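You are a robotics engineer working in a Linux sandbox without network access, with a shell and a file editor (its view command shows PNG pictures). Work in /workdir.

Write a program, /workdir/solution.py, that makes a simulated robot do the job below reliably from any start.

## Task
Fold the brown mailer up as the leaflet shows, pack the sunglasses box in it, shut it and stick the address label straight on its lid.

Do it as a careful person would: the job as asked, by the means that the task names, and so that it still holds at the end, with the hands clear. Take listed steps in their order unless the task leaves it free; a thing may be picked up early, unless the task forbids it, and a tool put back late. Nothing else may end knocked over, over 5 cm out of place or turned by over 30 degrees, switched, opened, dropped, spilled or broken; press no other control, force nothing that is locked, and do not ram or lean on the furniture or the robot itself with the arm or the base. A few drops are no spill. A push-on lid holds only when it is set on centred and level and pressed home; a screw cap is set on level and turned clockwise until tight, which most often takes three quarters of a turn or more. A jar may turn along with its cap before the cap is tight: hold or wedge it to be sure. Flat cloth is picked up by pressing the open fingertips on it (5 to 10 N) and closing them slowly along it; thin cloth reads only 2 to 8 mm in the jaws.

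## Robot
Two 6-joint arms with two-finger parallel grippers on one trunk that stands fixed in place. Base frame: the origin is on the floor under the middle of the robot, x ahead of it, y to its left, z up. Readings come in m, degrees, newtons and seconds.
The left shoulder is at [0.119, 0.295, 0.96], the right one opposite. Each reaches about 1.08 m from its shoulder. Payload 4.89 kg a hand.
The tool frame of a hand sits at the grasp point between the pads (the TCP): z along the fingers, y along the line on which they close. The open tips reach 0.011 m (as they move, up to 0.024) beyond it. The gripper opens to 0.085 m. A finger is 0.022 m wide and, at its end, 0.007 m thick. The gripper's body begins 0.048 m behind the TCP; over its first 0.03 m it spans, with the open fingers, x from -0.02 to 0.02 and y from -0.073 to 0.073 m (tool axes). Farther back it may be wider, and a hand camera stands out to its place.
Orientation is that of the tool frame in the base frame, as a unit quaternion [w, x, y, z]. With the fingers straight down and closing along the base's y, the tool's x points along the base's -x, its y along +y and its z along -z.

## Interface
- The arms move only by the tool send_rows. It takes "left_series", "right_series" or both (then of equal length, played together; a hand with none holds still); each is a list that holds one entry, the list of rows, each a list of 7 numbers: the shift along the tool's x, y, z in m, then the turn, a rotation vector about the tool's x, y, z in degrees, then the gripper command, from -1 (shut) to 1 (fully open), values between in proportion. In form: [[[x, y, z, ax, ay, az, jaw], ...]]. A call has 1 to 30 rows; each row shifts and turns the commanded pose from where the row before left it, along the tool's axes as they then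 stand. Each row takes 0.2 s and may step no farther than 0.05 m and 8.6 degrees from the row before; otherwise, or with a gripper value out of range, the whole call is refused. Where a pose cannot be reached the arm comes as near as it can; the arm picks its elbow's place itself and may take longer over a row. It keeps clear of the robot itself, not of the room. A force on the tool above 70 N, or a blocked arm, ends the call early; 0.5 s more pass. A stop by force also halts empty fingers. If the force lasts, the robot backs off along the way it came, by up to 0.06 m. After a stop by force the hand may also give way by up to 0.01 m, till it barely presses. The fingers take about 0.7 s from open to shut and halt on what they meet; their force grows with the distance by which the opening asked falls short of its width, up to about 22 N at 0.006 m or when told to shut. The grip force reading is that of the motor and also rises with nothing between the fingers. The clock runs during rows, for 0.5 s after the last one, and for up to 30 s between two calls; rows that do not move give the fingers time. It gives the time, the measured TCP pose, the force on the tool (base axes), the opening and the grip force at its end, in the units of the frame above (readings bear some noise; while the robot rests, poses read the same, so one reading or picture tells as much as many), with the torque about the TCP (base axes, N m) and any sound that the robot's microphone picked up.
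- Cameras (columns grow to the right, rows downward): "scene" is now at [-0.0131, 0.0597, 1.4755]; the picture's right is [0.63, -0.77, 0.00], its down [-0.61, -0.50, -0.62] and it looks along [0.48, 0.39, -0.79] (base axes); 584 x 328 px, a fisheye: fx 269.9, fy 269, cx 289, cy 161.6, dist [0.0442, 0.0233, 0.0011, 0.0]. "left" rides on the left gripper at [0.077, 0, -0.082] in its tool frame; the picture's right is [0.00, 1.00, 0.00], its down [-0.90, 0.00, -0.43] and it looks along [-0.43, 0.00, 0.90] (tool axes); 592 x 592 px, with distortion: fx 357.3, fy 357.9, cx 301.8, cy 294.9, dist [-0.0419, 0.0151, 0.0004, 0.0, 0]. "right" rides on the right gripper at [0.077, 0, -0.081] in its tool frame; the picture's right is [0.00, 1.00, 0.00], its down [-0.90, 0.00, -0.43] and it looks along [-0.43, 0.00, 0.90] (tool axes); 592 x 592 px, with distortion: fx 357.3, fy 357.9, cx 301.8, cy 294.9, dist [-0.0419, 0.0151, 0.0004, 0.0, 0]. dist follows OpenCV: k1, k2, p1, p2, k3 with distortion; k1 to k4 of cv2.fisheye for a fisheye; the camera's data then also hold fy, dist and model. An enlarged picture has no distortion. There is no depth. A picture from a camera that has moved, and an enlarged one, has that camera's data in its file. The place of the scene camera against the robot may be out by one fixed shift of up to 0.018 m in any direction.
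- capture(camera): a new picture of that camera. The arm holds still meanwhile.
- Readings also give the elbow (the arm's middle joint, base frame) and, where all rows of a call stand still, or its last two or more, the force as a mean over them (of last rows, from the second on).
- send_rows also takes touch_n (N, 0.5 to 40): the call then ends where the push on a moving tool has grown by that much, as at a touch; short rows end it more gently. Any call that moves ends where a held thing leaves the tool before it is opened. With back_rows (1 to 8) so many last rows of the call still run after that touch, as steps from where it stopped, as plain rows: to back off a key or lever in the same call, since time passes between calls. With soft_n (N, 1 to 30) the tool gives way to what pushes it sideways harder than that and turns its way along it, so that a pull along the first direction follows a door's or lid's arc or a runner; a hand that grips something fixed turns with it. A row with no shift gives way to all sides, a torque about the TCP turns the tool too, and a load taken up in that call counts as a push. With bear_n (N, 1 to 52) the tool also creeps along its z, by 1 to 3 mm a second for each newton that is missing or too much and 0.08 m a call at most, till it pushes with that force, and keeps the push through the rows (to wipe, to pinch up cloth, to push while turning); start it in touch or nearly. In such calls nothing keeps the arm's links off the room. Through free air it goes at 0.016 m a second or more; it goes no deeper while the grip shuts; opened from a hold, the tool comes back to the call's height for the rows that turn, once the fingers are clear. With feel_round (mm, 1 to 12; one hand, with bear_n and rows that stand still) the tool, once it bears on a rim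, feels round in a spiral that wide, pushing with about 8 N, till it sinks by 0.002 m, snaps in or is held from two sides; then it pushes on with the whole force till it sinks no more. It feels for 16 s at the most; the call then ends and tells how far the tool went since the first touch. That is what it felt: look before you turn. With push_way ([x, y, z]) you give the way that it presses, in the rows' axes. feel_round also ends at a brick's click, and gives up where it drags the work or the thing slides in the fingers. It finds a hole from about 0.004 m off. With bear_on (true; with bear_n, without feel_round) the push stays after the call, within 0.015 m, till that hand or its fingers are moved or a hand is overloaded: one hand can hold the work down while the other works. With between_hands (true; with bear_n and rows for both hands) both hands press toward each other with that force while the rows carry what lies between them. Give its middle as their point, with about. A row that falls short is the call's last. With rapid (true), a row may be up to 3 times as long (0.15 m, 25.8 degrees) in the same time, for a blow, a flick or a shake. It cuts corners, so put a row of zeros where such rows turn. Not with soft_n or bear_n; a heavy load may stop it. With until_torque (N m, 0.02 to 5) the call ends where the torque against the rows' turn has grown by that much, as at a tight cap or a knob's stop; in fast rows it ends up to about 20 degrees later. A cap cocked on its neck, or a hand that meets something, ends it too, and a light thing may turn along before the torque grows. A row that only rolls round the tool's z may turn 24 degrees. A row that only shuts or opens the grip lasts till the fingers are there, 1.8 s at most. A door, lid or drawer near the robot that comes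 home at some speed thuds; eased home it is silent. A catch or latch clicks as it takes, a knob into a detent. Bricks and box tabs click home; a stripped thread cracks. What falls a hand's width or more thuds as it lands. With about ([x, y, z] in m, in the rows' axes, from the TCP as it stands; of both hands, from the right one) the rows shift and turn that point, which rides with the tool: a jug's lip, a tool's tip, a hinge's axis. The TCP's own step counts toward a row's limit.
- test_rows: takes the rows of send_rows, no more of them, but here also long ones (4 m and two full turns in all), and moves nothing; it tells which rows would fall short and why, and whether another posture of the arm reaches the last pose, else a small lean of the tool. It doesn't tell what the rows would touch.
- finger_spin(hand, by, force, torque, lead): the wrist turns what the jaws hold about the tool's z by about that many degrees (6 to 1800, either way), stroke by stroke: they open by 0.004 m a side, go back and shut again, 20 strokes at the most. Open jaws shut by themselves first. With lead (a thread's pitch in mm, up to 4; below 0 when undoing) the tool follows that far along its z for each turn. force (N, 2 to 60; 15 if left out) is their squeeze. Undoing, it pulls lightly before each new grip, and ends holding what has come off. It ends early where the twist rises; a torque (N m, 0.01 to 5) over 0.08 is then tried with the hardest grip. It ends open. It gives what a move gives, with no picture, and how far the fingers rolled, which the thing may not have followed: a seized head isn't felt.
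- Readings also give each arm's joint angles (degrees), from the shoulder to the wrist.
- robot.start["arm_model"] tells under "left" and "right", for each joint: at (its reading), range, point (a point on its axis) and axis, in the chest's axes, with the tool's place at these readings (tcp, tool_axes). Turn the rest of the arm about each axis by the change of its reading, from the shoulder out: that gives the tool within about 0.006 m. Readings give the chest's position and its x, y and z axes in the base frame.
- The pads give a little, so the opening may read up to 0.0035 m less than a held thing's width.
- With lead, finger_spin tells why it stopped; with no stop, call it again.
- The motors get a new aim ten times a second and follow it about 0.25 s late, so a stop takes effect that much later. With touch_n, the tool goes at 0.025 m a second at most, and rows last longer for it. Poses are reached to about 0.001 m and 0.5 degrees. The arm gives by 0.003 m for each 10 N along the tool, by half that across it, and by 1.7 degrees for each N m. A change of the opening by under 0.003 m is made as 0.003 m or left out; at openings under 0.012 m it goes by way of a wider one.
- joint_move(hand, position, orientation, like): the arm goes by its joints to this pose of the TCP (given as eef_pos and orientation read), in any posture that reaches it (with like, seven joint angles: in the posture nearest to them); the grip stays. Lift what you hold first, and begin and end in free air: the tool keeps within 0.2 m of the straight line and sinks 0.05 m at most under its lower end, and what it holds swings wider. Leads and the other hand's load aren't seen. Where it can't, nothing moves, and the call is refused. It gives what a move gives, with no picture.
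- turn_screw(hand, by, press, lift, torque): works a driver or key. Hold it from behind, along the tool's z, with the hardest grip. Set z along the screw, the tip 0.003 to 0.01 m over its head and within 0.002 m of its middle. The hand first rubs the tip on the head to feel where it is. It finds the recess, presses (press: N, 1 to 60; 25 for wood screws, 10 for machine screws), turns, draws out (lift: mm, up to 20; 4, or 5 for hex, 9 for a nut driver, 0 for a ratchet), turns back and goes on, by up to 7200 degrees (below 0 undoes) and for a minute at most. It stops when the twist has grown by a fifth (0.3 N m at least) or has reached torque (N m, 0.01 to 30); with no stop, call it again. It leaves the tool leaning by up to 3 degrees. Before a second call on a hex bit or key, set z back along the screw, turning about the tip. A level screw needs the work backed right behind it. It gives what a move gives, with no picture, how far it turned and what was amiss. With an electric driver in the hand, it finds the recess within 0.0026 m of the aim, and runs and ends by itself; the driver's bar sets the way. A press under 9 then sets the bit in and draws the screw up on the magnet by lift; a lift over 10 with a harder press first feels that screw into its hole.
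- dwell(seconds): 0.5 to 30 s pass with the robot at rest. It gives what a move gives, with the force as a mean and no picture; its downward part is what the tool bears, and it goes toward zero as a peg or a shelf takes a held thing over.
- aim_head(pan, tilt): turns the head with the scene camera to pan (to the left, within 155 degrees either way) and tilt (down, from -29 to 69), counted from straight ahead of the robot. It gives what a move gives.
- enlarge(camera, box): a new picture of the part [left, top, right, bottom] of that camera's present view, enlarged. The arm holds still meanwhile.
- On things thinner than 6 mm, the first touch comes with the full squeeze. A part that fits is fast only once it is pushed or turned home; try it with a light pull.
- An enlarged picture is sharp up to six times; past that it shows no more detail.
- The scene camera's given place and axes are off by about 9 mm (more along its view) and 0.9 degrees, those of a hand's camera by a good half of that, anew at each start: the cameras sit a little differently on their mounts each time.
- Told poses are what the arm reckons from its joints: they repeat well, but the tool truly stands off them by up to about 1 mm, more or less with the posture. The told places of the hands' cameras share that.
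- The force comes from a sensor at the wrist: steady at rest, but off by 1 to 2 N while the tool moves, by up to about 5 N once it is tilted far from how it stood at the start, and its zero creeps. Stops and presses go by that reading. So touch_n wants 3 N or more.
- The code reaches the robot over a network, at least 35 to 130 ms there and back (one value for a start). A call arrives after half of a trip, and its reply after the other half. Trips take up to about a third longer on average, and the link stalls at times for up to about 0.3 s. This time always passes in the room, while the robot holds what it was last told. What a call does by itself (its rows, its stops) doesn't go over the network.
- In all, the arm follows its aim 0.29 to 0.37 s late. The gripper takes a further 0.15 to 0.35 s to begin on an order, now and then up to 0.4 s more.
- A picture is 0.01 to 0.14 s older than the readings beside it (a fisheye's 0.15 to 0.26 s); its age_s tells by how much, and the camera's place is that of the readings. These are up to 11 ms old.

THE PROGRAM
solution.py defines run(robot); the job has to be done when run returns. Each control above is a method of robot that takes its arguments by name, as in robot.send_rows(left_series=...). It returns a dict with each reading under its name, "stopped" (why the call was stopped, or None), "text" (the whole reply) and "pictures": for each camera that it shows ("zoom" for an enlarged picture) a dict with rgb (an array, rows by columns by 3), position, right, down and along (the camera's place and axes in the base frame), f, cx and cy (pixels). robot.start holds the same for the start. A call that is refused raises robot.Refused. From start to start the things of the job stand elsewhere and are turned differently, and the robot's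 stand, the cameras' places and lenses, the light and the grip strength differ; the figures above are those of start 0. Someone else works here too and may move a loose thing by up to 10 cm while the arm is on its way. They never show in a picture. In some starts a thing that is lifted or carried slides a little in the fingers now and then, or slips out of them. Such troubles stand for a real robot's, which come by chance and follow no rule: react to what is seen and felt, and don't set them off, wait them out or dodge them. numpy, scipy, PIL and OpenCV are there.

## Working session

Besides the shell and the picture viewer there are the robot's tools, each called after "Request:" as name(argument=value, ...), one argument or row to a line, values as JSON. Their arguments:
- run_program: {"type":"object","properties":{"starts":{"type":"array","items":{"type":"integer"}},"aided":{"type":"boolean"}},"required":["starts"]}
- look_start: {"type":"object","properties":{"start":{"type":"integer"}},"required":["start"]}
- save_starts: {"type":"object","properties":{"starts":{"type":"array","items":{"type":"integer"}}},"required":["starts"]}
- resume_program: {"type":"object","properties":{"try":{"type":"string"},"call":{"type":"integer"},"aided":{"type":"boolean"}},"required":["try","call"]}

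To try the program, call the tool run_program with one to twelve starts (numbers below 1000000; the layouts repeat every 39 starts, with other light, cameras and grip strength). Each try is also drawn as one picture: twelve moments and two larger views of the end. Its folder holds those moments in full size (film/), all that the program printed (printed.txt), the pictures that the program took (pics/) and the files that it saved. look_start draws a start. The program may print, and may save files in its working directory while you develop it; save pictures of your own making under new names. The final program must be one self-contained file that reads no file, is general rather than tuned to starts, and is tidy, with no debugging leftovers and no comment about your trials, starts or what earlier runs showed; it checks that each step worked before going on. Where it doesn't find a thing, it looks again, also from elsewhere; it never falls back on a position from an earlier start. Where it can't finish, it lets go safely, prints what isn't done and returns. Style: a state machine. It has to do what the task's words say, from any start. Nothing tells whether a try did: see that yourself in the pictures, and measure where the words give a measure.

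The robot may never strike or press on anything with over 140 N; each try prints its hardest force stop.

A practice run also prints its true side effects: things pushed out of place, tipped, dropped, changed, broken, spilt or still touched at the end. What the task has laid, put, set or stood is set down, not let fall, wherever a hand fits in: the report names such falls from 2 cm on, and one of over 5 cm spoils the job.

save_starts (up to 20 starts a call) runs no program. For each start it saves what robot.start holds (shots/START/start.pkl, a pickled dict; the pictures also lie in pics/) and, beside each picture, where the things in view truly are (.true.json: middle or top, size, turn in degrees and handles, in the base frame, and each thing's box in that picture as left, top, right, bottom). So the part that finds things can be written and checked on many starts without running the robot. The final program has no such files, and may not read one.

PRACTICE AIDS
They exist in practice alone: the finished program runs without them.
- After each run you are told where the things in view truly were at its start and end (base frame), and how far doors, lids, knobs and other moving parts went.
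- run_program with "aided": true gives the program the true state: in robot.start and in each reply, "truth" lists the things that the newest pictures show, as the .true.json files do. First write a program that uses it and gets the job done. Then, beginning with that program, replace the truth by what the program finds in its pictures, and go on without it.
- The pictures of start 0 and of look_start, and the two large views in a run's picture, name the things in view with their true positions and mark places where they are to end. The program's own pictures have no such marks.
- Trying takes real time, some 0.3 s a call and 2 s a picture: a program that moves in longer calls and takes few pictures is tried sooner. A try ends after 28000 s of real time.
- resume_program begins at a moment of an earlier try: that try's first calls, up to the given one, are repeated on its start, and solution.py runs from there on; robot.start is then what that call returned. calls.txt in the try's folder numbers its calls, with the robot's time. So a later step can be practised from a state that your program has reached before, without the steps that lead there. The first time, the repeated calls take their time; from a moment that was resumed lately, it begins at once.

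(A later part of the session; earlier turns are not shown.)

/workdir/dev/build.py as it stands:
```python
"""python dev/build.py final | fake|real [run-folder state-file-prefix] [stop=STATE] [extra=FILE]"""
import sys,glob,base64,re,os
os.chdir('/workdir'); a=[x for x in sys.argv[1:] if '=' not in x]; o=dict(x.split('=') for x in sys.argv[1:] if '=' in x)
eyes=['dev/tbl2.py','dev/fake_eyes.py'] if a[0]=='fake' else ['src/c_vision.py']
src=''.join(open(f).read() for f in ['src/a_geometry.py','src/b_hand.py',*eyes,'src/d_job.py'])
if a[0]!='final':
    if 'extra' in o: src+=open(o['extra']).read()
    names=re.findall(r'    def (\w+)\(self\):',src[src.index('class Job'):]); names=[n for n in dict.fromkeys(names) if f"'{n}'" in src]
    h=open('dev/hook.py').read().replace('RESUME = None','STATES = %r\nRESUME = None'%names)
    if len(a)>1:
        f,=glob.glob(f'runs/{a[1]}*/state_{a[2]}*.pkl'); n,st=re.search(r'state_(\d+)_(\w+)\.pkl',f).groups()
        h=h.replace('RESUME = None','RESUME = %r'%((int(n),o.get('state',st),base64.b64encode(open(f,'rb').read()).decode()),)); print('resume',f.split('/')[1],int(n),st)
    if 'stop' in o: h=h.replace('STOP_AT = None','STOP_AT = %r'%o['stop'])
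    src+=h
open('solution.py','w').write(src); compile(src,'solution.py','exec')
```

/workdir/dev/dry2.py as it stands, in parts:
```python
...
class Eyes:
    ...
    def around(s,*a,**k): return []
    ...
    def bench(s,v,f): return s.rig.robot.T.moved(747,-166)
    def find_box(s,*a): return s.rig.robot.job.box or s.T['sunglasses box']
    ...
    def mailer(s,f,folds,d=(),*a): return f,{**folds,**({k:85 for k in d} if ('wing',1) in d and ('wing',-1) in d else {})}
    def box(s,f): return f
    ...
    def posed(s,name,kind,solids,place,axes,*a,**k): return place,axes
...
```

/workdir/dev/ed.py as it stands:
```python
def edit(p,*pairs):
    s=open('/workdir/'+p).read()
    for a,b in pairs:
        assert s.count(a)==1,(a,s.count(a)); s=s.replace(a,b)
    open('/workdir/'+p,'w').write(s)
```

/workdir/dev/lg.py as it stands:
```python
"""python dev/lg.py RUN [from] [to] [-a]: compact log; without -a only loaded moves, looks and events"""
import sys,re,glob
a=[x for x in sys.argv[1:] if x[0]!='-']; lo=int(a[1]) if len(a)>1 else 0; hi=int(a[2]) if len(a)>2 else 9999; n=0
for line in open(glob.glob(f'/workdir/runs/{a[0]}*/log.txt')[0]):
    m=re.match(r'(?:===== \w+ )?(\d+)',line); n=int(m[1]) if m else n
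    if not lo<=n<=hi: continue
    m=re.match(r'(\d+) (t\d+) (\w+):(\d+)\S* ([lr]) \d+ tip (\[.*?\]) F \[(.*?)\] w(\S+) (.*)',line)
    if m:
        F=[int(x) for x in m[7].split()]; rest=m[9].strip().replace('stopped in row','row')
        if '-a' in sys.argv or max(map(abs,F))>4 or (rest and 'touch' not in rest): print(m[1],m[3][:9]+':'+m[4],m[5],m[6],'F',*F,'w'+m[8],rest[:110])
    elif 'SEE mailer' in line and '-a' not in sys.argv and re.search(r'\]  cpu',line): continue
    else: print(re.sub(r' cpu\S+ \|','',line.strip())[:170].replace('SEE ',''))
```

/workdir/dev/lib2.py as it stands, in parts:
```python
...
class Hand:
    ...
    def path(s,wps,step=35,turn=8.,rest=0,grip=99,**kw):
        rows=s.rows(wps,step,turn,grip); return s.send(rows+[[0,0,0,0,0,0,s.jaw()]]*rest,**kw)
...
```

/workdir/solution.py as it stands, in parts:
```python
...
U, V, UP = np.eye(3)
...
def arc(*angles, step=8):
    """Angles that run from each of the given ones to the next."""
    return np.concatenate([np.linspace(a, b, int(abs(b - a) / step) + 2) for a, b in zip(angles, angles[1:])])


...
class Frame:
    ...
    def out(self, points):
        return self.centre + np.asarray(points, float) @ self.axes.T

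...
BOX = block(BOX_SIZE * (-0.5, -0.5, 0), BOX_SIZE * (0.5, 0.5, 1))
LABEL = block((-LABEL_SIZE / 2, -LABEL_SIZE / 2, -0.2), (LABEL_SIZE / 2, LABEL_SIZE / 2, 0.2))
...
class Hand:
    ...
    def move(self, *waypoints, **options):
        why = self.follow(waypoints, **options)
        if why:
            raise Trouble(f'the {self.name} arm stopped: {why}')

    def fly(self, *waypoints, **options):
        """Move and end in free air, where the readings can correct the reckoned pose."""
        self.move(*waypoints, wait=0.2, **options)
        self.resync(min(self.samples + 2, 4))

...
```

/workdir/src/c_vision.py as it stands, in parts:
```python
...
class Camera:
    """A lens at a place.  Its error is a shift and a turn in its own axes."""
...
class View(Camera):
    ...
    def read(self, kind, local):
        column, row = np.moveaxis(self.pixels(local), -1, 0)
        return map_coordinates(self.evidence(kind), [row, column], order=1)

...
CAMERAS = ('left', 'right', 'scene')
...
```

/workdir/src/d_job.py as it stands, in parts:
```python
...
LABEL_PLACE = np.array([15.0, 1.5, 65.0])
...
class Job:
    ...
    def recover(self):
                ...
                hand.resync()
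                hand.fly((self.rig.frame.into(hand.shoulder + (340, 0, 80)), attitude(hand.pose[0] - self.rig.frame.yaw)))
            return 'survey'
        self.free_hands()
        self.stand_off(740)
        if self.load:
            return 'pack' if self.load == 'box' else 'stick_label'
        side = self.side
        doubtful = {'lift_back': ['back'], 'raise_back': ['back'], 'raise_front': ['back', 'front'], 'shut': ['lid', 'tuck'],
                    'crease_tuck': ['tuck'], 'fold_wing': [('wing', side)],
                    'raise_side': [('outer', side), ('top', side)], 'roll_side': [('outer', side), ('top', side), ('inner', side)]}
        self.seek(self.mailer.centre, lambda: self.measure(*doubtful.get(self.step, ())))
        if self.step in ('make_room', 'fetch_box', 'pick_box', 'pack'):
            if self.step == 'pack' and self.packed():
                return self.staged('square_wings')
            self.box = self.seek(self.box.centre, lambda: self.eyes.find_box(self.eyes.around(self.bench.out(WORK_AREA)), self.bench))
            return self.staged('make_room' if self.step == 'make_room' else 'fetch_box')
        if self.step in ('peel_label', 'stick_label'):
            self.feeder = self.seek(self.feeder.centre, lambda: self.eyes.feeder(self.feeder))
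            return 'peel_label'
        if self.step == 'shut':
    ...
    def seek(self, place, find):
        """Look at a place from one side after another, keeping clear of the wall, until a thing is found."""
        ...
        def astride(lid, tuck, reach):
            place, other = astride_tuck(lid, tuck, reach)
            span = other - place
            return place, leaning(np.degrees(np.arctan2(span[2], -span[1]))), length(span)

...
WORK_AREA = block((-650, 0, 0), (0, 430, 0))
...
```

```bash
cd /workdir && python dev/lg.py 062_start222 308 404 -a | cut -c1-200
```

```text
===== pack 308
309 pack:1642 l [251 144 104] F 0 0 -1 w53.6 M=[-442 163 1 -49] B=[-166 68 101 -0] L=[-211 347 75 32] rbe=90 row=90 rwing=92 rwt=84 riw=96 rfe=90 bw=90 lid
310 pack:1644 l [166 -70 110] F 0 1 -1 w53.6 B=[-385 -6 107 131] lwt=86
311 hover:1098 l [0 -96 112] F 1 1 -1 w53.6 B=[-513 100 110 131] lfe=90 liw=94
314 mailer [-442 163 -49] err -0.0 0.2 0.6  B=[-514 101 109 131]
315 _dropping:1886 l [0 -96 115] F 1 0 0 w64.0 B=[-517 98 18 128]
316 _dropping:1886 l [0 -95 112] F 0 1 0 w51.1 
TROUBLE pack dropped (rehearsal)
===== recover 316
317 free_hand:1021 l [0 -96 115] F 1 1 0 w65.1 
318 free_hand:1022 l [-0 -113 200] F 0 1 0 w65.1 
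319 stand_off:1123 r [429 -289 474] F 2 -1 2 w84.7 
320 sight:1129 l [0 -89 447] F 0 0 0 w85.1 
323 mailer [-442 162 -49] err 0.3 -0.8 0.3 
326 shows 0.0
327 sight:1129 l [97 -52 447] F 0 0 0 w85.1 
330 box [-517 97 128] err -0.8 0.1 -0.0
330 find_box [-517 97 128] err -0.8 0.1 -0.0
===== face_front 330
===== fetch_box 330
PLAN shove_box [302 -2]
331 over_box:1174 l [-551 63 266] F 1 0 0 w0.0 
334 box [-516 98 128] err -0.7 -0.4 0.1
335 shove_box:1188 l [-521 92 66] F 0 0 0 w0.0 low=90
336 shove_box:1188 l [-516 96 38] F 0 0 0 w0.0 row 10 touch lbe=90
337 shove_box:1189 l [-516 97 37] F 0 -1 9 w0.0 B=[-516 99 18 128]
338 shove_box:1190 l [-280 97 36] F -5 1 12 w0.0 M=[-322 235 1 -32] B=[-283 99 18 143] rwing=91 lid=-0
339 shove_box:1190 l [-185 94 35] F -4 0 12 w0.0 M=[-304 242 2 -19] B=[-190 96 18 151]
340 shove_box:1191 l [-186 93 230] F 0 0 0 w0.0 M=[-304 242 1 -19] B=[-189 95 18 152]
343 box [-189 96 152] err 0.4 -0.2 -0.2
===== fetch_box 343
===== pick_box 343
344 over_box:1174 l [-189 95 193] F 0 0 0 w80.8 
347 box [-189 96 152] err 0.6 0.2 -0.2
348 pick_box:1611 l [-190 96 79] F 0 0 0 w80.8 
351 box [-190 95 152] err 0.6 0.4 -0.2
352 pick_box:1615 l [-190 95 49] F 0 0 0 w80.8 
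353 pick_box:1616 l [-190 95 28] F 0 0 0 w80.8 
354 pick_box:1619 l [-190 95 22] F 0 0 0 w60.9 
355 pick_box:1619 l [-190 95 21] F 1 0 0 w57.7 
356 pick_box:1619 l [-190 95 21] F 0 0 0 w53.9 B=[-190 95 18 152]
357 pick_box:1619 l [-190 95 20] F 0 -1 1 w53.2 
===== pack 357
358 pack:1642 l [217 147 104] F 0 0 -1 w53.2 B=[-190 95 102 152]
359 pack:1644 l [166 -70 110] F 0 1 -1 w53.2 B=[-386 -9 108 -49]
360 hover:1098 l [1 -96 113] F 1 1 -1 w53.2 B=[-514 98 111 -49]
363 mailer [-304 243 -19] err 0.2 1.6 0.1  B=[-514 98 110 -49]
364 hover:1098 l [0 -96 112] F 0 0 0 w53.2 B=[-335 152 110 -19]
367 mailer [-304 243 -19] err 0.3 2.0 -0.1 
370 posed (array([684.83802347, 309.96160346, 831.83648421]), array([[ 0.4364607 ,  0.87666778, -0.20237506],
cpu0.1 |
371 pack:1649 l [1 -25 98] F 1 0 -1 w53.2 B=[-311 220 96 -19] tuck=49
372 pack:1650 l [2 6 31] F 1 0 2 w53.2 B=[-300 249 29 -19]
373 pack:1654 l [1 6 33] F 0 0 2 w61.6 M=[-304 240 1 -19] B=[-301 249 21 -19] bw=89 lid=-2
374 pack:1655 l [2 -91 156] F 1 0 -1 w61.9 lid=-1
377 mailer [-304 241 -19] err -0.3 0.9 0.1 
380 shows 0.8092105263157895
===== face_front 380
381 hover:1098 l [40 -104 139] F 0 0 1 w31.5 
384 mailer [-304 241 -19] err 0.5 0.9 -0.0 
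385 take_hold:1379 l [40 -65 81] F 0 0 0 w31.5 
388 mailer [-303 240 -19] err 1.1 0.3 -0.3 
389 take_hold:1382 l [40 -61 29] F 0 0 1 w31.5 
390 take_hold:1384 l [47 -59 30] F 0 0 0 w13.6 
391 take_hold:1385 l [48 -59 30] F 0 0 0 w2.8 M=[-304 239 2 -19] B=[-299 249 21 -19]
392 carry:1413 l [-59 -178 30] F 1 -1 0 w2.8 M=[-444 163 2 -19] B=[-440 173 21 -19] bw=90
393 face_fron:1584 l [49 -60 31] F 0 -1 -1 w2.8 B=[-439 173 21 -19]
394 carry:1413 l [17 -76 31] F 0 0 -1 w2.8 M=[-443 162 2 -48] B=[-434 169 21 -47]
395 let_go:1394 l [51 -60 31] F 0 0 -1 w2.8 M=[-442 161 2 -48] B=[-434 168 22 -47]
396 let_go:1395 l [50 -60 32] F 0 0 0 w14.0 M=[-442 161 1 -48] B=[-434 168 21 -47] lid=-0
397 let_go:1396 l [43 -105 140] F 0 0 0 w28.0 
400 mailer [-442 162 -48] err -0.3 0.4 0.5 
===== square_wings 400
403 mailer [-442 162 -48] err -0.6 0.5 0.5 
===== shut 403
404 hover:1098 r [168 1 174] F 1 -1 2 w0.0 
```

```bash
cd /workdir; sed -n 1,330p src/c_vision.py
```

```text
# ---------------------------------------------------------------- pictures

# Colours are (lightness, warmth, greenness) in logarithms, counted from the colour of the card.
GREY = np.array([0.04, -0.47, -0.04])
COLOUR_TESTS = {
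    'brown': lambda light, warm, green: [(warm + 0.28) / 0.1],
    'blue': lambda light, warm, green: [(-0.62 - warm) / 0.08, (0.07 - green) / 0.05, (light + 0.9) / 0.15],
    'teal': lambda light, warm, green: [(green - 0.06) / 0.06, (-0.6 - warm) / 0.1],
    'pale': lambda light, warm, green: [(warm + 0.6) / 0.1, (-0.22 - warm) / 0.1, (light + 0.45) / 0.2],
    'dark': lambda light, warm, green: [(-0.65 - light) / 0.15, (0.08 - green) / 0.05],
}
BALL = np.array([way / length(way) for way in np.indices((3, 3, 3)).reshape(3, -1).T - 1 if way.any()])


class Camera:
    """A lens at a place.  Its error is a shift and a turn in its own axes."""

    def __init__(self, name, picture, error):
        self.name, self.error = name, error
        self.position = np.array(picture['position']) * 1000
        self.axes = np.array([picture['right'], picture['down'], picture['along']]).T
        self.focal = np.array([picture['f'], picture.get('fy', picture['f'])])
        self.middle = np.array([picture['cx'], picture['cy']])
        self.size = np.array(picture['rgb'].shape[1::-1])
        self.fisheye = picture.get('model') == 'fisheye'
        self.bulge = picture.get('dist', (0, 0))[:2]

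    def local(self, points):
        seen = (points - self.position) @ self.axes
        return seen - self.error[:3] - np.cross(np.radians(self.error[3:]), seen)

    def pixels(self, local):
        flat = local[..., :2] / np.maximum(local[..., 2:], 1)
        if any(self.bulge):
            radius = np.linalg.norm(flat, axis=-1, keepdims=True) + 1e-9
            angle = np.arctan(radius) if self.fisheye else radius
            square = np.minimum(angle, 1.5) ** 2
            flat = flat * angle / radius * (1 + self.bulge[0] * square + self.bulge[1] * square ** 2)
        return np.clip(flat * self.focal + self.middle - 0.5, -5000, 5000)

    def fill(self, canvas, local):
        """Paint what a convex solid covers."""
        ahead = local[local[:, 2] > 15]
        if len(ahead) > 2:
            cv2.fillConvexPoly(canvas, cv2.convexHull(np.round(self.pixels(ahead)).astype(np.int32)), 1)


class View(Camera):
    """A picture, together with the parts of it that the arms may hide."""

    def __init__(self, name, picture, error, tint, rods):
        super().__init__(name, picture, error)
        red, green, blue = np.log(cv2.GaussianBlur(picture['rgb'].astype(np.float32), (0, 0), 1) + 6).transpose(2, 0, 1)
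        self.colour = np.dstack([(red + green + blue) / 3, red - blue, green - (red + blue) / 2])
        self.tint, self.maps = tint, {}
        self.hidden = np.zeros(red.shape, np.uint8)
        for one, other, radius in rods:
            joints = np.linspace(one, other, 5)
            for piece in zip(joints, joints[1:]):
                self.fill(self.hidden, self.local(np.concatenate([end + BALL * radius for end in piece])))

    def evidence(self, kind):
        """For each pixel: 1 where it has this colour, -1 where it has not, 0 where there is no telling."""
        if kind not in self.maps:
            colour = (self.colour - self.tint).astype(np.float32).transpose(2, 0, 1)
            match = np.clip(np.min(COLOUR_TESTS[kind](*colour), axis=0), -1, 1)
            unclear = self.hidden > 0
            if kind in ('brown', 'teal'):
                unclear = (unclear | (colour[0] < -0.75)) & (match < 0)
            self.maps[kind] = np.where(unclear, np.float32(0), match)
        return self.maps[kind]

    def colours(self, local):
        """The colours at those of the points that nothing hides."""
        pixels = self.pixels(local)
        column, row = pixels[((pixels > 0) & (pixels < self.size)).all(axis=1)].astype(int).T
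        return self.colour[row, column][self.hidden[row, column] == 0]

    def read(self, kind, local):
        column, row = np.moveaxis(self.pixels(local), -1, 0)
        return map_coordinates(self.evidence(kind), [row, column], order=1)

    def contrast(self, kind, points, normals, depth):
        """The evidence a little inside and a little outside of an outline."""
        return self.read(kind, points - normals * depth), self.read(kind, points + normals * depth)

    def edges(self, kind, points, normals, reach):
        """How far along each normal the thing ends, and how plainly."""
        step, window = reach / 8, 4
        steps = np.arange(-8 - window, 8 + window) + 0.5
        outside = np.maximum(-self.read(kind, points[:, None] + normals[:, None] * steps[:, None] * step), 0)
        sums = np.cumsum(np.pad(outside, ((0, 0), (1, 0))), axis=1)
        before, after = sums[:, window:-window] - sums[:, :-2 * window], sums[:, 2 * window:] - sums[:, window:-window]
        places = np.arange(-8, 9)
        rows, best = np.arange(len(points)), np.argmax(after - before - 0.08 * abs(places), axis=1)
        before, after = before[rows, best], after[rows, best]
        found = (places[best] + np.clip(window - after - before, -1, 1)) * step
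        inside = np.max([self.read(kind, points + normals * (found - depth)[:, None]) for depth in (2.5, 5)], axis=0)
        return found, np.clip(2 * (after - before) / window - 0.8, 0, 1) * np.clip(inside, 0, 1)

    def cover(self, kind, solids):
        """The evidence summed over all that the solids cover, in square mm at the first one's distance."""
        canvas, local = np.zeros_like(self.hidden), self.local(solids)
        for solid in local:
            self.fill(canvas, solid.reshape(-1, 3))
        return self.evidence(kind)[canvas > 0].sum() * (local[0, ..., 2].mean() / self.focal[0]) ** 2


def outline(solids, spacing, room):
    """Points on the outline of convex prisms, as a camera at the origin sees them with this much room outside.

    Gives a function that makes the points from the prisms' corners, and the outward normals.
    """
    count = solids.shape[2]
    ring = np.arange(count)
    first, second = np.r_[ring, ring + count, ring], np.r_[np.roll(ring, 1), np.roll(ring, 1) + count, ring + count]
    corners = solids.reshape(len(solids), -1, 3)
    normals = np.cross(corners[:, first], corners[:, second])
    sizes = np.linalg.norm(normals, axis=-1)
    normals /= sizes[..., None] + 1e-9
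    heights = normals @ corners.transpose(0, 2, 1)
    below, above = heights.max(axis=-1) < 1e-3, heights.min(axis=-1) > -1e-3
    rim = (below | above) & (sizes > 1e-3)
    normals[above] *= -1
    solid, edge = np.nonzero(rim)
    distance = np.linalg.norm(corners[solid, first[edge]] + corners[solid, second[edge]], axis=-1) / 2
    numbers = np.round(sizes[rim] / distance / spacing).astype(int)
    part = np.concatenate([(np.arange(number) + 0.5) / max(number, 1) for number in numbers])[:, None]
    solid, edge = np.repeat(solid, numbers), np.repeat(edge, numbers)

    def place(prisms):
        ends = prisms.reshape(corners.shape)
        return ends[solid, first[edge]] * (1 - part) + ends[solid, second[edge]] * part

    outward, covered = normals[solid, edge], np.zeros(len(part), bool)
    for depth in (2.5, room / 2, room):
        beyond = normals @ (place(solids) + outward * depth).T
        covered |= (np.where(rim[..., None], beyond, -1).max(axis=1) < 1).any(axis=0)
    solid, edge, part = solid[~covered], edge[~covered], part[~covered]
    return place, outward[~covered]


def search(parts, views, frame, span, turns, step=8):
    """The frame within a span, at one of these turns, in which a thing's outline shows best."""
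    offsets = np.arange(-span, span + 1, step)
    shifts = np.array([(x, y, 0) for x in offsets for y in offsets], float)

    def scores(outlines, shifts, most):
        total = np.zeros(len(shifts))
        for view, kind, points, normals in outlines:
            chosen = np.unique(np.linspace(0, len(points) - 1, most).astype(int))
            moved = points[chosen] + (shifts @ view.axes)[:, None]
            total += np.subtract(*view.contrast(kind, moved, normals[chosen], step)).mean(axis=1)
        return total

    options = []
    for turn in turns:
        outlines = []
        for view in views:
            for kind, solids in parts.items():
                local = view.local(frame.moved(turn=turn).out(solids))
                place, normals = outline(local, 10, 2 * step)
                outlines += [(view, kind, place(local), normals)] * (len(normals) > 0)
        likely = shifts[np.argsort(-scores(outlines, shifts, 14))[:60]]
        total = scores(outlines, likely, 100)
        options.append((total.max(), turn, *likely[total.argmax()]))
    _, turn, *shift = max(options)
    return Frame(frame.centre + shift, frame.yaw + turn)


def support(kind, solids, views):
    """The share of a thing's outline, where it can be seen, that the pictures bear out."""
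    agreeing, visible = 0, 10
    for view in views:
        local = view.local(solids)
        place, normals = outline(local, 5, 8)
        points = place(local)
        inside, outside = view.contrast(kind, points, normals, 3 + points[:, 2:] / view.focal[0])
        agreeing += np.sum((inside > 0) & (outside < 0))
        visible += np.sum((inside != 0) & (outside != 0))
    return agreeing / visible


class FreeMap:
    """Where the table top is bare, or the floor lies below."""

    cell, origin = 4.0, np.array([-900, -280, 0])

    def __init__(self, bench, views, known):
        self.bench = bench
        row, column = np.indices((200, 240))
        points = self.origin + np.dstack([column, row, 0 * row]) * self.cell
        bare = np.max([view.read('blue', view.local(bench.out(points))) for view in views], axis=0) > 0.5
        cells = (bare | (points[..., 1] < 12)).astype(np.uint8)
        for corners in known:
            cv2.fillPoly(cells, [self.cell_of(corners).astype(np.int32)], 1)
        self.cells = cv2.morphologyEx(cells, cv2.MORPH_CLOSE, np.ones((5, 5), np.uint8)) > 0

    def cell_of(self, points):
        return (self.bench.into(points) - self.origin)[..., :2] / self.cell

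    def room(self, *polygons):
        """For each cell, its distance from all that stands on the table and from these polygons; below zero inside."""
        taken = (~self.cells).astype(np.uint8)
        for corners in polygons:
            cv2.fillPoly(taken, [self.cell_of(corners).astype(np.int32)], 1)
        return (distance_transform_edt(1 - taken) - distance_transform_edt(taken)) * self.cell


# ---------------------------------------------------------------- finding things

CAMERAS = ('left', 'right', 'scene')
MOUNTING = np.diag([3, 3, 6, 0.3, 0.3, 0.3] * 2 + [10, 10, 14, 0.7, 0.7, 0.7]) ** 2
WOBBLE = np.diag([0.6, 0.6, 0.6, 0.06, 0.06, 0.06] * 3) ** 2
REACHES = (24, 16, 10, 6, 4, 4)
PLAIN = 0.85
PASSABLE = 0.55
BOX_PARTS = {'teal': BOX}
FEEDER_PARTS = {'pale': LABEL + UP * LABEL_CREASE[2], 'dark': FEEDER}
Fit = namedtuple('Fit', 'values share camera_change camera_doubt')


class Eyes:
    """The three cameras.  Things are found by fitting their outlines to the colour edges in all pictures at once."""

    def __init__(self, rig):
        self.rig = rig
        self.errors, self.doubt = np.zeros((3, 6)), MOUNTING
        self.tints = {name: np.zeros(3) for name in CAMERAS}
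        self.cameras = {name: Camera(name, rig.readings['pictures'][name], error) for name, error in zip(CAMERAS, self.errors)}
        self.mounts = {}
        for hand in rig.hands:
            (position, axes), camera = hand.measured(), self.cameras[hand.name]
            self.mounts[hand.name] = hand, (camera.position - position) @ axes, axes.T @ camera.axes

    # -- taking pictures

    def view(self, name, picture):
        rods = [rod for hand in self.rig.hands for rod in hand.shape(own_camera=hand.name == name)]
        return View(name, picture, self.cameras[name].error, self.tints[name], rods)

    def around(self, solids, margin=110, names=CAMERAS):
        """Enlarged pictures of some solids and their surroundings, from each camera that faces them."""
        points, views = solids.reshape(-1, 3), []
        for name in names:
            camera = self.cameras[name]
            if name in self.mounts:
                hand, place, turn = self.mounts[name]
                position, axes = hand.measured()
                camera.position, camera.axes = position + axes @ place, axes @ turn
            local = camera.local(points)
            pixels = camera.pixels(local)
            if np.mean(((pixels > 0) & (pixels < camera.size)).all(axis=1)) > 0.1:
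                pixels = camera.pixels(np.concatenate([local + way * margin for way in (U, -U, V, -V)]))
                box = np.clip([pixels.min(axis=0), pixels.max(axis=0)], 0, camera.size)
                reply = self.rig.robot.enlarge(camera=name, box=[int(side) for side in box.ravel()])
                views.append(self.view(name, reply['pictures']['zoom']))
        return views

    def face(self, place):
        """Turn the head toward a place and take a picture."""
        way = place - self.cameras['scene'].position
        tilt = np.degrees(np.arctan2(-way[2], length(way[:2])))
        self.rig.robot.aim_head(pan=float(bearing(way)), tilt=float(np.clip(tilt, 0, 65)))
        picture = self.rig.robot.capture(camera='scene')['pictures']['scene']
        self.cameras['scene'] = Camera('scene', picture, self.cameras['scene'].error)
        return self.view('scene', picture)

    # -- fitting

    def fit(self, kind, shape, spreads, views, reaches=REACHES, first_errors=None):
        """The values, near zero by their spreads, for which the solids of shape(values) fit the pictures.

        The cameras' errors are fitted along with them, and so is a margin that blur adds to every outline.
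        """
        count, known = len(spreads), self.errors.copy()
        prior = block_diag(np.diag(np.array(spreads, float) ** -2), np.linalg.inv(self.doubt + WOBBLE), 2)
        if first_errors is not None:
            self.errors[:] = first_errors
        state = np.r_[np.zeros(count), (self.errors - known).ravel(), 0]
        for reach in reaches:
            solids = shape(state[:count])
            slopes = [(shape(state[:count] + nudge) - solids) * 10 for nudge in np.eye(count) / 10]
            rows, offsets, weights = [np.zeros((0, len(state)))], [[]], [[]]
            for view in views:
                local = view.local(solids)
                place, normals = outline(local, 5, reach)
                points, first = place(local), count + 6 * CAMERAS.index(view.name)
                found, plainness = view.edges(kind, points, normals, reach)
                row = np.zeros((len(points), len(state)))
                row[:, :count] = np.transpose([np.sum(place(slope) @ view.axes * normals, axis=1) for slope in slopes])
                row[:, first:first + 6] = np.c_[-normals, np.radians(np.cross(normals, points))]
                row[:, -1] = grain = points[:, 2] / view.focal[0]
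                rows.append(row)
                offsets.append(found - state[-1] * grain)
                weights.append(plainness / 2 / (1 + grain ** 2))
            rows, offsets, weights = (np.concatenate(lot) for lot in (rows, offsets, weights))
            change, tolerance = np.zeros(len(state)), reach * 2
            for _ in range(5):
                weighted = rows.T * weights / (1 + ((offsets - rows @ change) / tolerance) ** 2) ** 2
                information = weighted @ rows + prior
                change = np.linalg.solve(information, weighted @ offsets - prior @ state)
                tolerance = max(tolerance / 2, reach / 3)
            state += change
            self.errors[:] = known + state[count:-1].reshape(3, 6)
        share = support(kind, shape(state[:count]), views)
        self.errors[:] = known
        return Fit(state[:count], share, state[count:-1], np.linalg.inv(information)[count:-1, count:-1])

    def learn(self, fit):
        """Keep that part of the cameras' fitted errors which lies in their mounts."""
        gain = self.doubt @ np.linalg.inv(self.doubt + WOBBLE)
        self.errors += (gain @ fit.camera_change).reshape(3, 6)
        self.doubt = self.doubt + gain @ (fit.camera_doubt - self.doubt - WOBBLE) @ gain.T

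    def locate(self, parts, frame, views, spreads=(), turn=30):
        """Fit a thing where it is expected and, unless it shows plainly there, also where it may have been put.

        parts(bends) gives its solids by their colour; the first colour is fitted.
        """
        unbent = parts(np.zeros(len(spreads)))
        kind = next(iter(unbent))

        def settle(start):
            fit = self.fit(kind, lambda v: start.moved(*v[:3]).out(parts(v[3:])[kind]), (20, 20, 8, *spreads), views)
            return start.moved(*fit.values[:3]), fit

        frame_here, here = settle(frame)
        if here.share < PLAIN:
```

```bash
cd /workdir && sed -n 331,600p src/c_vision.py
```

```text
            frame_there, there = settle(search(unbent, views, frame, 120, range(-turn, turn + 1, 6)))
            if there.share > here.share + 0.05:
                return frame_there, there
        return frame_here, here

    def rigid(self, name, parts, frame, views=None, turn=30):
        views = views or self.around(frame.out(np.concatenate(list(parts.values()))))
        frame, fit = self.locate(lambda bends: parts, frame, views, turn=turn)
        if fit.share < PASSABLE:
            raise Lost(f'the {name} is not to be seen')
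        return frame

    # -- the first survey

    def find_blank(self):
        """Find the flat blank with the head's camera, turning the head until it shows."""
        for aside in (0, 450, -450):
            view = self.face(np.array([650, aside, TABLE_HEIGHT]))
            self.tints['scene'][:] = np.median(view.colour[(view.colour[..., 0] > 4) & (view.hidden == 0)], axis=0) - GREY
            frame = search({'brown': BLANK}, [view], Frame((650, 0), 0), 600, range(0, 360, 6), step=12)
            frame, fit = self.locate(lambda bends: {'brown': BLANK}, frame, [view], turn=0)
            if fit.share > PASSABLE:
                self.face(frame.centre)
                return frame
        raise Lost('the mailer is not to be seen')

    def calibrate(self, views, frame):
        """Learn each camera's tint and error from pictures of the flat blank; the first camera leads."""
        self.errors[:], self.doubt = 0, MOUNTING
        guess, middle = np.zeros((3, 6)), np.array([(u, v, CARD) for u in range(-50, 51, 10) for v in range(-40, 181, 10)])
        for name in dict.fromkeys(view.name for view in views):
            own = [view for view in views if view.name == name]
            colours = np.concatenate([view.colours(view.local(frame.out(middle))) for view in own])
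            if len(colours) < 50:
                raise Lost(f'the {name} camera does not see the mailer')
            self.tints[name][:] = np.median(colours, axis=0)
            seeming = search({'brown': BLANK}, own, frame, 96, range(-9, 10, 3))
            frame = seeming if name == views[0].name else frame
            guess[CAMERAS.index(name), :3] = (frame.centre - seeming.centre) @ own[0].axes
        fit = self.fit('brown', lambda v: frame.moved(*v).out(BLANK), (20, 20, 8), views, (24,) + REACHES, guess)
        self.learn(fit)
        frame = frame.moved(*fit.values)
        if min(support('brown', frame.out(BLANK), [view]) for view in views if view.name != 'scene') < PASSABLE:
            raise Lost('the pictures of the mailer do not agree')
        return frame

    def bench(self, views, blank):
        """The frame at the table's front right corner: where the blue of its top ends in two straight lines."""
        def votes(points):
            return sum(view.read('blue', view.local(points)) for view in views)

        u, v = np.mgrid[-700:701:7, -700:701:7]
        points = blank.out(np.dstack([u, v, 0 * u]))
        blue = votes(points) > 1.5
        _, patches = cv2.connectedComponents((blue | (np.hypot(u, v - 60) < 200)).astype(np.uint8))
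        points, options = points[blue & (patches == patches[100, 100])], []
        if len(points) < 500:
            raise Lost('the table top is not to be seen')
        for turn in np.arange(-60, 60, 0.5):
            frame = Frame(blank.centre, bearing(blank.centre) - 90 + turn)
            x, y, _ = frame.into(points).T
            right, front = np.percentile(x, 99.7), np.percentile(y, 0.3)
            options.append((np.sum(x > right - 20) + np.sum(y < front + 20), frame.moved(right, front)))
        guess = max(options, key=lambda option: option[0])[1]
        bench = guess.moved(*self.fit('blue', lambda values: guess.moved(*values).out(TABLE), (20, 20, 8), views).values)
        for edge, inward in ((np.linspace(0 * U, -650 * U), V), (np.linspace(0 * V, 500 * V), -U)):
            if np.mean((votes(bench.out(edge + inward * 12)) > 0.5) & (votes(bench.out(edge - inward * 45)) < -0.5)) < 0.15:
                raise Lost('the edges of the table do not show')
        return bench

    def find_box(self, views, bench):
        return self.box(search(BOX_PARTS, views, bench.moved(-350, 150), 400, range(0, 180, 10), step=10), views)

    def find_feeder(self, views, bench):
        return self.feeder(search(FEEDER_PARTS, views, bench.moved(-350, 200), 360, range(0, 360, 12), step=7), views)

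    # -- later looks

    def box(self, frame, views=None):
        return self.rigid('sunglasses box', BOX_PARTS, frame, views, turn=60)

    def feeder(self, frame, views=None):
        return self.rigid('label', FEEDER_PARTS, frame, views)

    def mailer(self, frame, folds, doubtful=(), names=CAMERAS):
        """The mailer's frame, and its creases with the doubtful ones measured over their whole range."""
        views = self.around(frame.out(mailer_plates(folds)), names=names)
        locked = [side for side in SIDES if folds['inner', side] > 80]
        spreads = [0.3 if name[1] in locked and name[0] != 'wing' else 5 if abs(folds[name]) > 5 else 2.5 for name in CREASES]

        def settle(frame, angles):
            def bent(bends):
                return {name: angles[name] + bend for name, bend in zip(CREASES, bends)}

            frame, fit = self.locate(lambda bends: {'brown': mailer_plates(bent(bends))}, frame, views, spreads)
            return frame, bent(fit.values[3:]), fit

        frame, angles, fit = settle(frame, folds)
        if fit.share < PLAIN and not locked and 'back' not in doubtful:
            doubtful = ('back', *doubtful)
        for name in doubtful:
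            def merit(angle):
                solids = frame.out(mailer_plates({**angles, name: angle}))
                return sum(view.cover('brown', solids) for view in views)

            angle = max(range(-60 if 'ear' in name[0] else 0, {'back': 130, 'front': 82}.get(name, 97), 6), key=merit)
            if abs(angle - angles[name]) > 10 and merit(angle) > merit(angles[name]) + 500:
                other = settle(frame, {**angles, name: angle})
                if other[2].share > fit.share - 0.02:
                    frame, angles, fit = other
        if fit.share < PASSABLE:
            raise Lost('the mailer is not to be seen')
        if fit.share > PLAIN:
            self.learn(fit)
        return frame, {**folds, **{name: angles[name] for name in doubtful}}

    def posed(self, name, kind, solids, place, axes, spreads, sideways=(0,), names=CAMERAS):
        """Where a thing off the table is, given where it should be: its place and its axes in the base frame."""
        def pose(values):
            return place + axes @ values[:3], axes @ turned(values[3:])

        def shape(values):
            origin, turn = pose(values)
            return origin + solids @ turn.T

        views, options = self.around(shape(np.zeros(6)), 50, names), []
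        for start in (np.r_[shift, np.zeros(5)] for shift in sideways):
            fit = self.fit(kind, lambda values: shape(start + values), spreads, views, REACHES[1:])
            options.append((fit.share, start + fit.values))
        share, values = max(options, key=lambda option: option[0])
        if share < PASSABLE:
            raise Lost(f'the {name} is not where it should be')
        return pose(values)

    def shows(self, kind, points):
        """The greatest share of these points that has a colour in any one picture."""
        return max((np.mean(view.read(kind, view.local(points)) > 0) for view in self.around(points, 30)), default=0)
```

```bash
cd /workdir && awk 'length>126 {print FILENAME": "FNR": "length": "$0}' src/*.py; python - <<'E'
import ast,re,collections
src=''.join(open('src/'+f).read() for f in ['a_geometry.py','b_hand.py','c_vision.py','d_job.py'])
t=ast.parse(src)
names=collections.Counter(re.findall(r'\w+',src))
defs=[n.name for n in ast.walk(t) if isinstance(n,(ast.FunctionDef,ast.ClassDef))]+[x.id for n in t.body if isinstance(n,ast.Assign) for tt in n.targets for x in ast.walk(tt) if isinstance(x,ast.Name)]
print('unused:',[d for d in defs if names[d]<2])
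for f in ast.walk(t):
    if isinstance(f,ast.FunctionDef):
        st={x.id for x in ast.walk(f) if isinstance(x,ast.Name) and isinstance(x.ctx,ast.Store)}|{a.arg for a in f.args.args}
        ld={x.id for x in ast.walk(f) if isinstance(x,ast.Name) and isinstance(x.ctx,ast.Load)}
        u=st-ld-{'_','self'}
        if u: print(f.name,u)
print(re.findall(r'open\(|truth|pickle|import \w+',src))
E
```

```text
src/c_vision.py: 231: 127:         self.cameras = {name: Camera(name, rig.readings['pictures'][name], error) for name, error in zip(CAMERAS, self.errors)}
src/d_job.py: 65: 132: TASKS = (('folding the mailer', 'fetch_box'), ('packing the sunglasses box', 'square_wings'), ('shutting the mailer', 'peel_label'),
src/d_job.py: 145: 131:                     'raise_side': [('outer', side), ('top', side)], 'roll_side': [('outer', side), ('top', side), ('inner', side)]}
src/d_job.py: 150: 134:             self.box = self.seek(self.box.centre, lambda: self.eyes.find_box(self.eyes.around(self.bench.out(WORK_AREA)), self.bench))
src/d_job.py: 503: 127:         hand.fly((spot + (self.side * 8, 0, 1),), (spot + (self.side * 8, -2, 1), None, 28), (spot + (self.side * 8, -4, 52),),
src/d_job.py: 601: 127:         self.folds.update({(name, side): 90 for name in ('outer', 'top', 'inner', 'front ear', 'back ear')}, front=90, back=90)
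src/d_job.py: 709: 130:         """Take the sunglasses box by its long sides.  The jaws halt at its width first: a knock or a hard grip would crack it."""
src/d_job.py: 754: 136:         place, axes = self.eyes.posed('sunglasses box', 'teal', BOX, tip + upright @ offset, upright, (12, 1, 6, 1, 8, 1), (0, -25, 25))
src/d_job.py: 808: 128:         hand.move(*[astride(48, tuck, np.interp(tuck, (70, 100), (42, 32))) for tuck in arc(40, 116, step=6)], grip=4, wait=0.6)
src/d_job.py: 889: 133:             place, axes = self.eyes.posed('label', 'pale', LABEL, place, hanging, (6, 6, 2, 3, 1, 6), names=(self.far.name, 'scene'))
src/d_job.py: 929: 129:         _, axes = self.eyes.posed('label', 'pale', LABEL, self.mailer.out(LABEL_PLACE), self.mailer.axes, (8, 8, 1, 0.5, 0.5, 6))
unused: []
['import re', 'import Counter', 'import cv2', 'import numpy', 'import block_diag', 'import distance_transform_edt', 'import Rotation']
```

```bash
cd /workdir && python dev/build.py final && cp solution.py /tmp/before.py && python - <<'E'
import sys; sys.path.insert(0,'dev')
from ed import edit
edit('src/c_vision.py',
("""        self.cameras = {name: Camera(name, rig.readings['pictures'][name], error) for name, error in zip(CAMERAS, self.errors)}
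""","""        self.cameras = {name: Camera(name, rig.readings['pictures'][name], error)
                        for name, error in zip(CAMERAS, self.errors)}
"""))
edit('src/d_job.py',
("""TASKS = (('folding the mailer', 'fetch_box'), ('packing the sunglasses box', 'square_wings'), ('shutting the mailer', 'peel_label'),
         ('sticking the label on', 'done'))""","""TASKS = (('folding the mailer', 'fetch_box'), ('packing the sunglasses box', 'square_wings'),
         ('shutting the mailer', 'peel_label'), ('sticking the label on', 'done'))"""),
("""        doubtful = {'lift_back': ['back'], 'raise_back': ['back'], 'raise_front': ['back', 'front'], 'shut': ['lid', 'tuck'],
                    'crease_tuck': ['tuck'], 'fold_wing': [('wing', side)],
                    'raise_side': [('outer', side), ('top', side)], 'roll_side': [('outer', side), ('top', side), ('inner', side)]}
""","""        doubtful = {'lift_back': ['back'], 'raise_back': ['back'], 'raise_front': ['back', 'front'],
                    'raise_side': [('outer', side), ('top', side)],
                    'roll_side': [('outer', side), ('top', side), ('inner', side)],
                    'crease_tuck': ['tuck'], 'fold_wing': [('wing', side)], 'shut': ['lid', 'tuck']}
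"""),
("""            self.box = self.seek(self.box.centre, lambda: self.eyes.find_box(self.eyes.around(self.bench.out(WORK_AREA)), self.bench))
""","""            area = self.bench.out(WORK_AREA)
            self.box = self.seek(self.box.centre, lambda: self.eyes.find_box(self.eyes.around(area), self.bench))
"""),
("""        hand.fly((spot + (self.side * 8, 0, 1),), (spot + (self.side * 8, -2, 1), None, 28), (spot + (self.side * 8, -4, 52),),
                 (spot + (self.side * 8, -45, 110),), grip=7)
""","""        aside = spot + self.side * 8 * U
        hand.fly((aside + UP,), (aside + (0, -2, 1), None, 28), (aside + (0, -4, 52),), (aside + (0, -45, 110),), grip=7)
"""),
("""        self.folds.update({(name, side): 90 for name in ('outer', 'top', 'inner', 'front ear', 'back ear')}, front=90, back=90)
""","""        self.folds.update({(name, side): 90 for name in ('outer', 'top', 'inner', 'front ear', 'back ear')},
                          front=90, back=90)
"""),
('''"""Take the sunglasses box by its long sides.  The jaws halt at its width first: a knock or a hard grip would crack it."""''',
 '''"""Take the sunglasses box by its long sides, shutting the jaws in small steps: it bears no hard grip."""'''),
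("""        place, axes = self.eyes.posed('sunglasses box', 'teal', BOX, tip + upright @ offset, upright, (12, 1, 6, 1, 8, 1), (0, -25, 25))
""","""        place, axes = self.eyes.posed('sunglasses box', 'teal', BOX, tip + upright @ offset, upright,
                                      (12, 1, 6, 1, 8, 1), sideways=(0, -25, 25))
"""),
("""        hand.move(*[astride(48, tuck, np.interp(tuck, (70, 100), (42, 32))) for tuck in arc(40, 116, step=6)], grip=4, wait=0.6)
""","""        hand.move(*[astride(48, tuck, np.interp(tuck, (70, 100), (42, 32))) for tuck in arc(40, 116, step=6)],
                  grip=4, wait=0.6)
"""),
("""            place, axes = self.eyes.posed('label', 'pale', LABEL, place, hanging, (6, 6, 2, 3, 1, 6), names=(self.far.name, 'scene'))
""","""            place, axes = self.eyes.posed('label', 'pale', LABEL, place, hanging, (6, 6, 2, 3, 1, 6),
                                          names=(self.far.name, 'scene'))
"""),
("""        _, axes = self.eyes.posed('label', 'pale', LABEL, self.mailer.out(LABEL_PLACE), self.mailer.axes, (8, 8, 1, 0.5, 0.5, 6))
""","""        _, axes = self.eyes.posed('label', 'pale', LABEL, self.mailer.out(LABEL_PLACE), self.mailer.axes,
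                                  (8, 8, 1, 0.5, 0.5, 6))
"""))
E
python dev/dry2.py 3 27 2>&1 | tail -12 | cut -c1-200; python dev/build.py final && diff <(python -c "import ast;print(ast.unparse(ast.parse(open('/tmp/before.py').read())))") <(python -c "import ast;print(ast.unparse(ast.parse(open('solution.py').read())))") | cut -c1-220; tail -5 solution.py; md5sum solution.py
```

```text
pack:765 r link/lid -2(3); arm/card 8(3)
pack:765 l link/lid -2(27); arm/card 8(27)
pack:766 r link/fw -0(3); arm/card 9(3); link/lid 4(3); pad/fw 1(3)
pack:766 l link/fw -0(27); arm/card 9(27); link/lid 4(27); pad/fw 1(27)
square_wings:784 r pad/lwing -1(3); pad/rwing -1(3)
square_wings:784 l pad/lwing -1(27); pad/rwing -1(27)
shut:815 r pad/fw -2(3)
shut:815 l pad/fw -2(27)
stick_label:916 r pad/lid 1(3)
stick_label:916 l pad/lid 1(27)
stick_label:919 r pad/lid 0(3)
stick_label:919 l pad/lid -1(27)
923c923
<         doubtful = {'lift_back': ['back'], 'raise_back': ['back'], 'raise_front': ['back', 'front'], 'shut': ['lid', 'tuck'], 'crease_tuck': ['tuck'], 'fold_wing': [('wing', side)], 'raise_side': [('outer', side), ('to
---
>         doubtful = {'lift_back': ['back'], 'raise_back': ['back'], 'raise_front': ['back', 'front'], 'raise_side': [('outer', side), ('top', side)], 'roll_side': [('outer', side), ('top', side), ('inner', side)], 'crea
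928c928,929
<             self.box = self.seek(self.box.centre, lambda: self.eyes.find_box(self.eyes.around(self.bench.out(WORK_AREA)), self.bench))
---
>             area = self.bench.out(WORK_AREA)
>             self.box = self.seek(self.box.centre, lambda: self.eyes.find_box(self.eyes.around(area), self.bench))
1268c1269,1270
<         hand.fly((spot + (self.side * 8, 0, 1),), (spot + (self.side * 8, -2, 1), None, 28), (spot + (self.side * 8, -4, 52),), (spot + (self.side * 8, -45, 110),), grip=7)
---
>         aside = spot + self.side * 8 * U
>         hand.fly((aside + UP,), (aside + (0, -2, 1), None, 28), (aside + (0, -4, 52),), (aside + (0, -45, 110),), grip=7)
1462c1464
<         """Take the sunglasses box by its long sides.  The jaws halt at its width first: a knock or a hard grip would crack it."""
---
>         """Take the sunglasses box by its long sides, shutting the jaws in small steps: it bears no hard grip."""
1505c1507
<         place, axes = self.eyes.posed('sunglasses box', 'teal', BOX, tip + upright @ offset, upright, (12, 1, 6, 1, 8, 1), (0, -25, 25))
---
>         place, axes = self.eyes.posed('sunglasses box', 'teal', BOX, tip + upright @ offset, upright, (12, 1, 6, 1, 8, 1), sideways=(0, -25, 25))
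    return 0, blank.centre + shifts[sliding[here].argmin()]


def run(robot):
    Job(robot).work()
bd42caa67fbfefce93a4ee942d8297d7  solution.py
```

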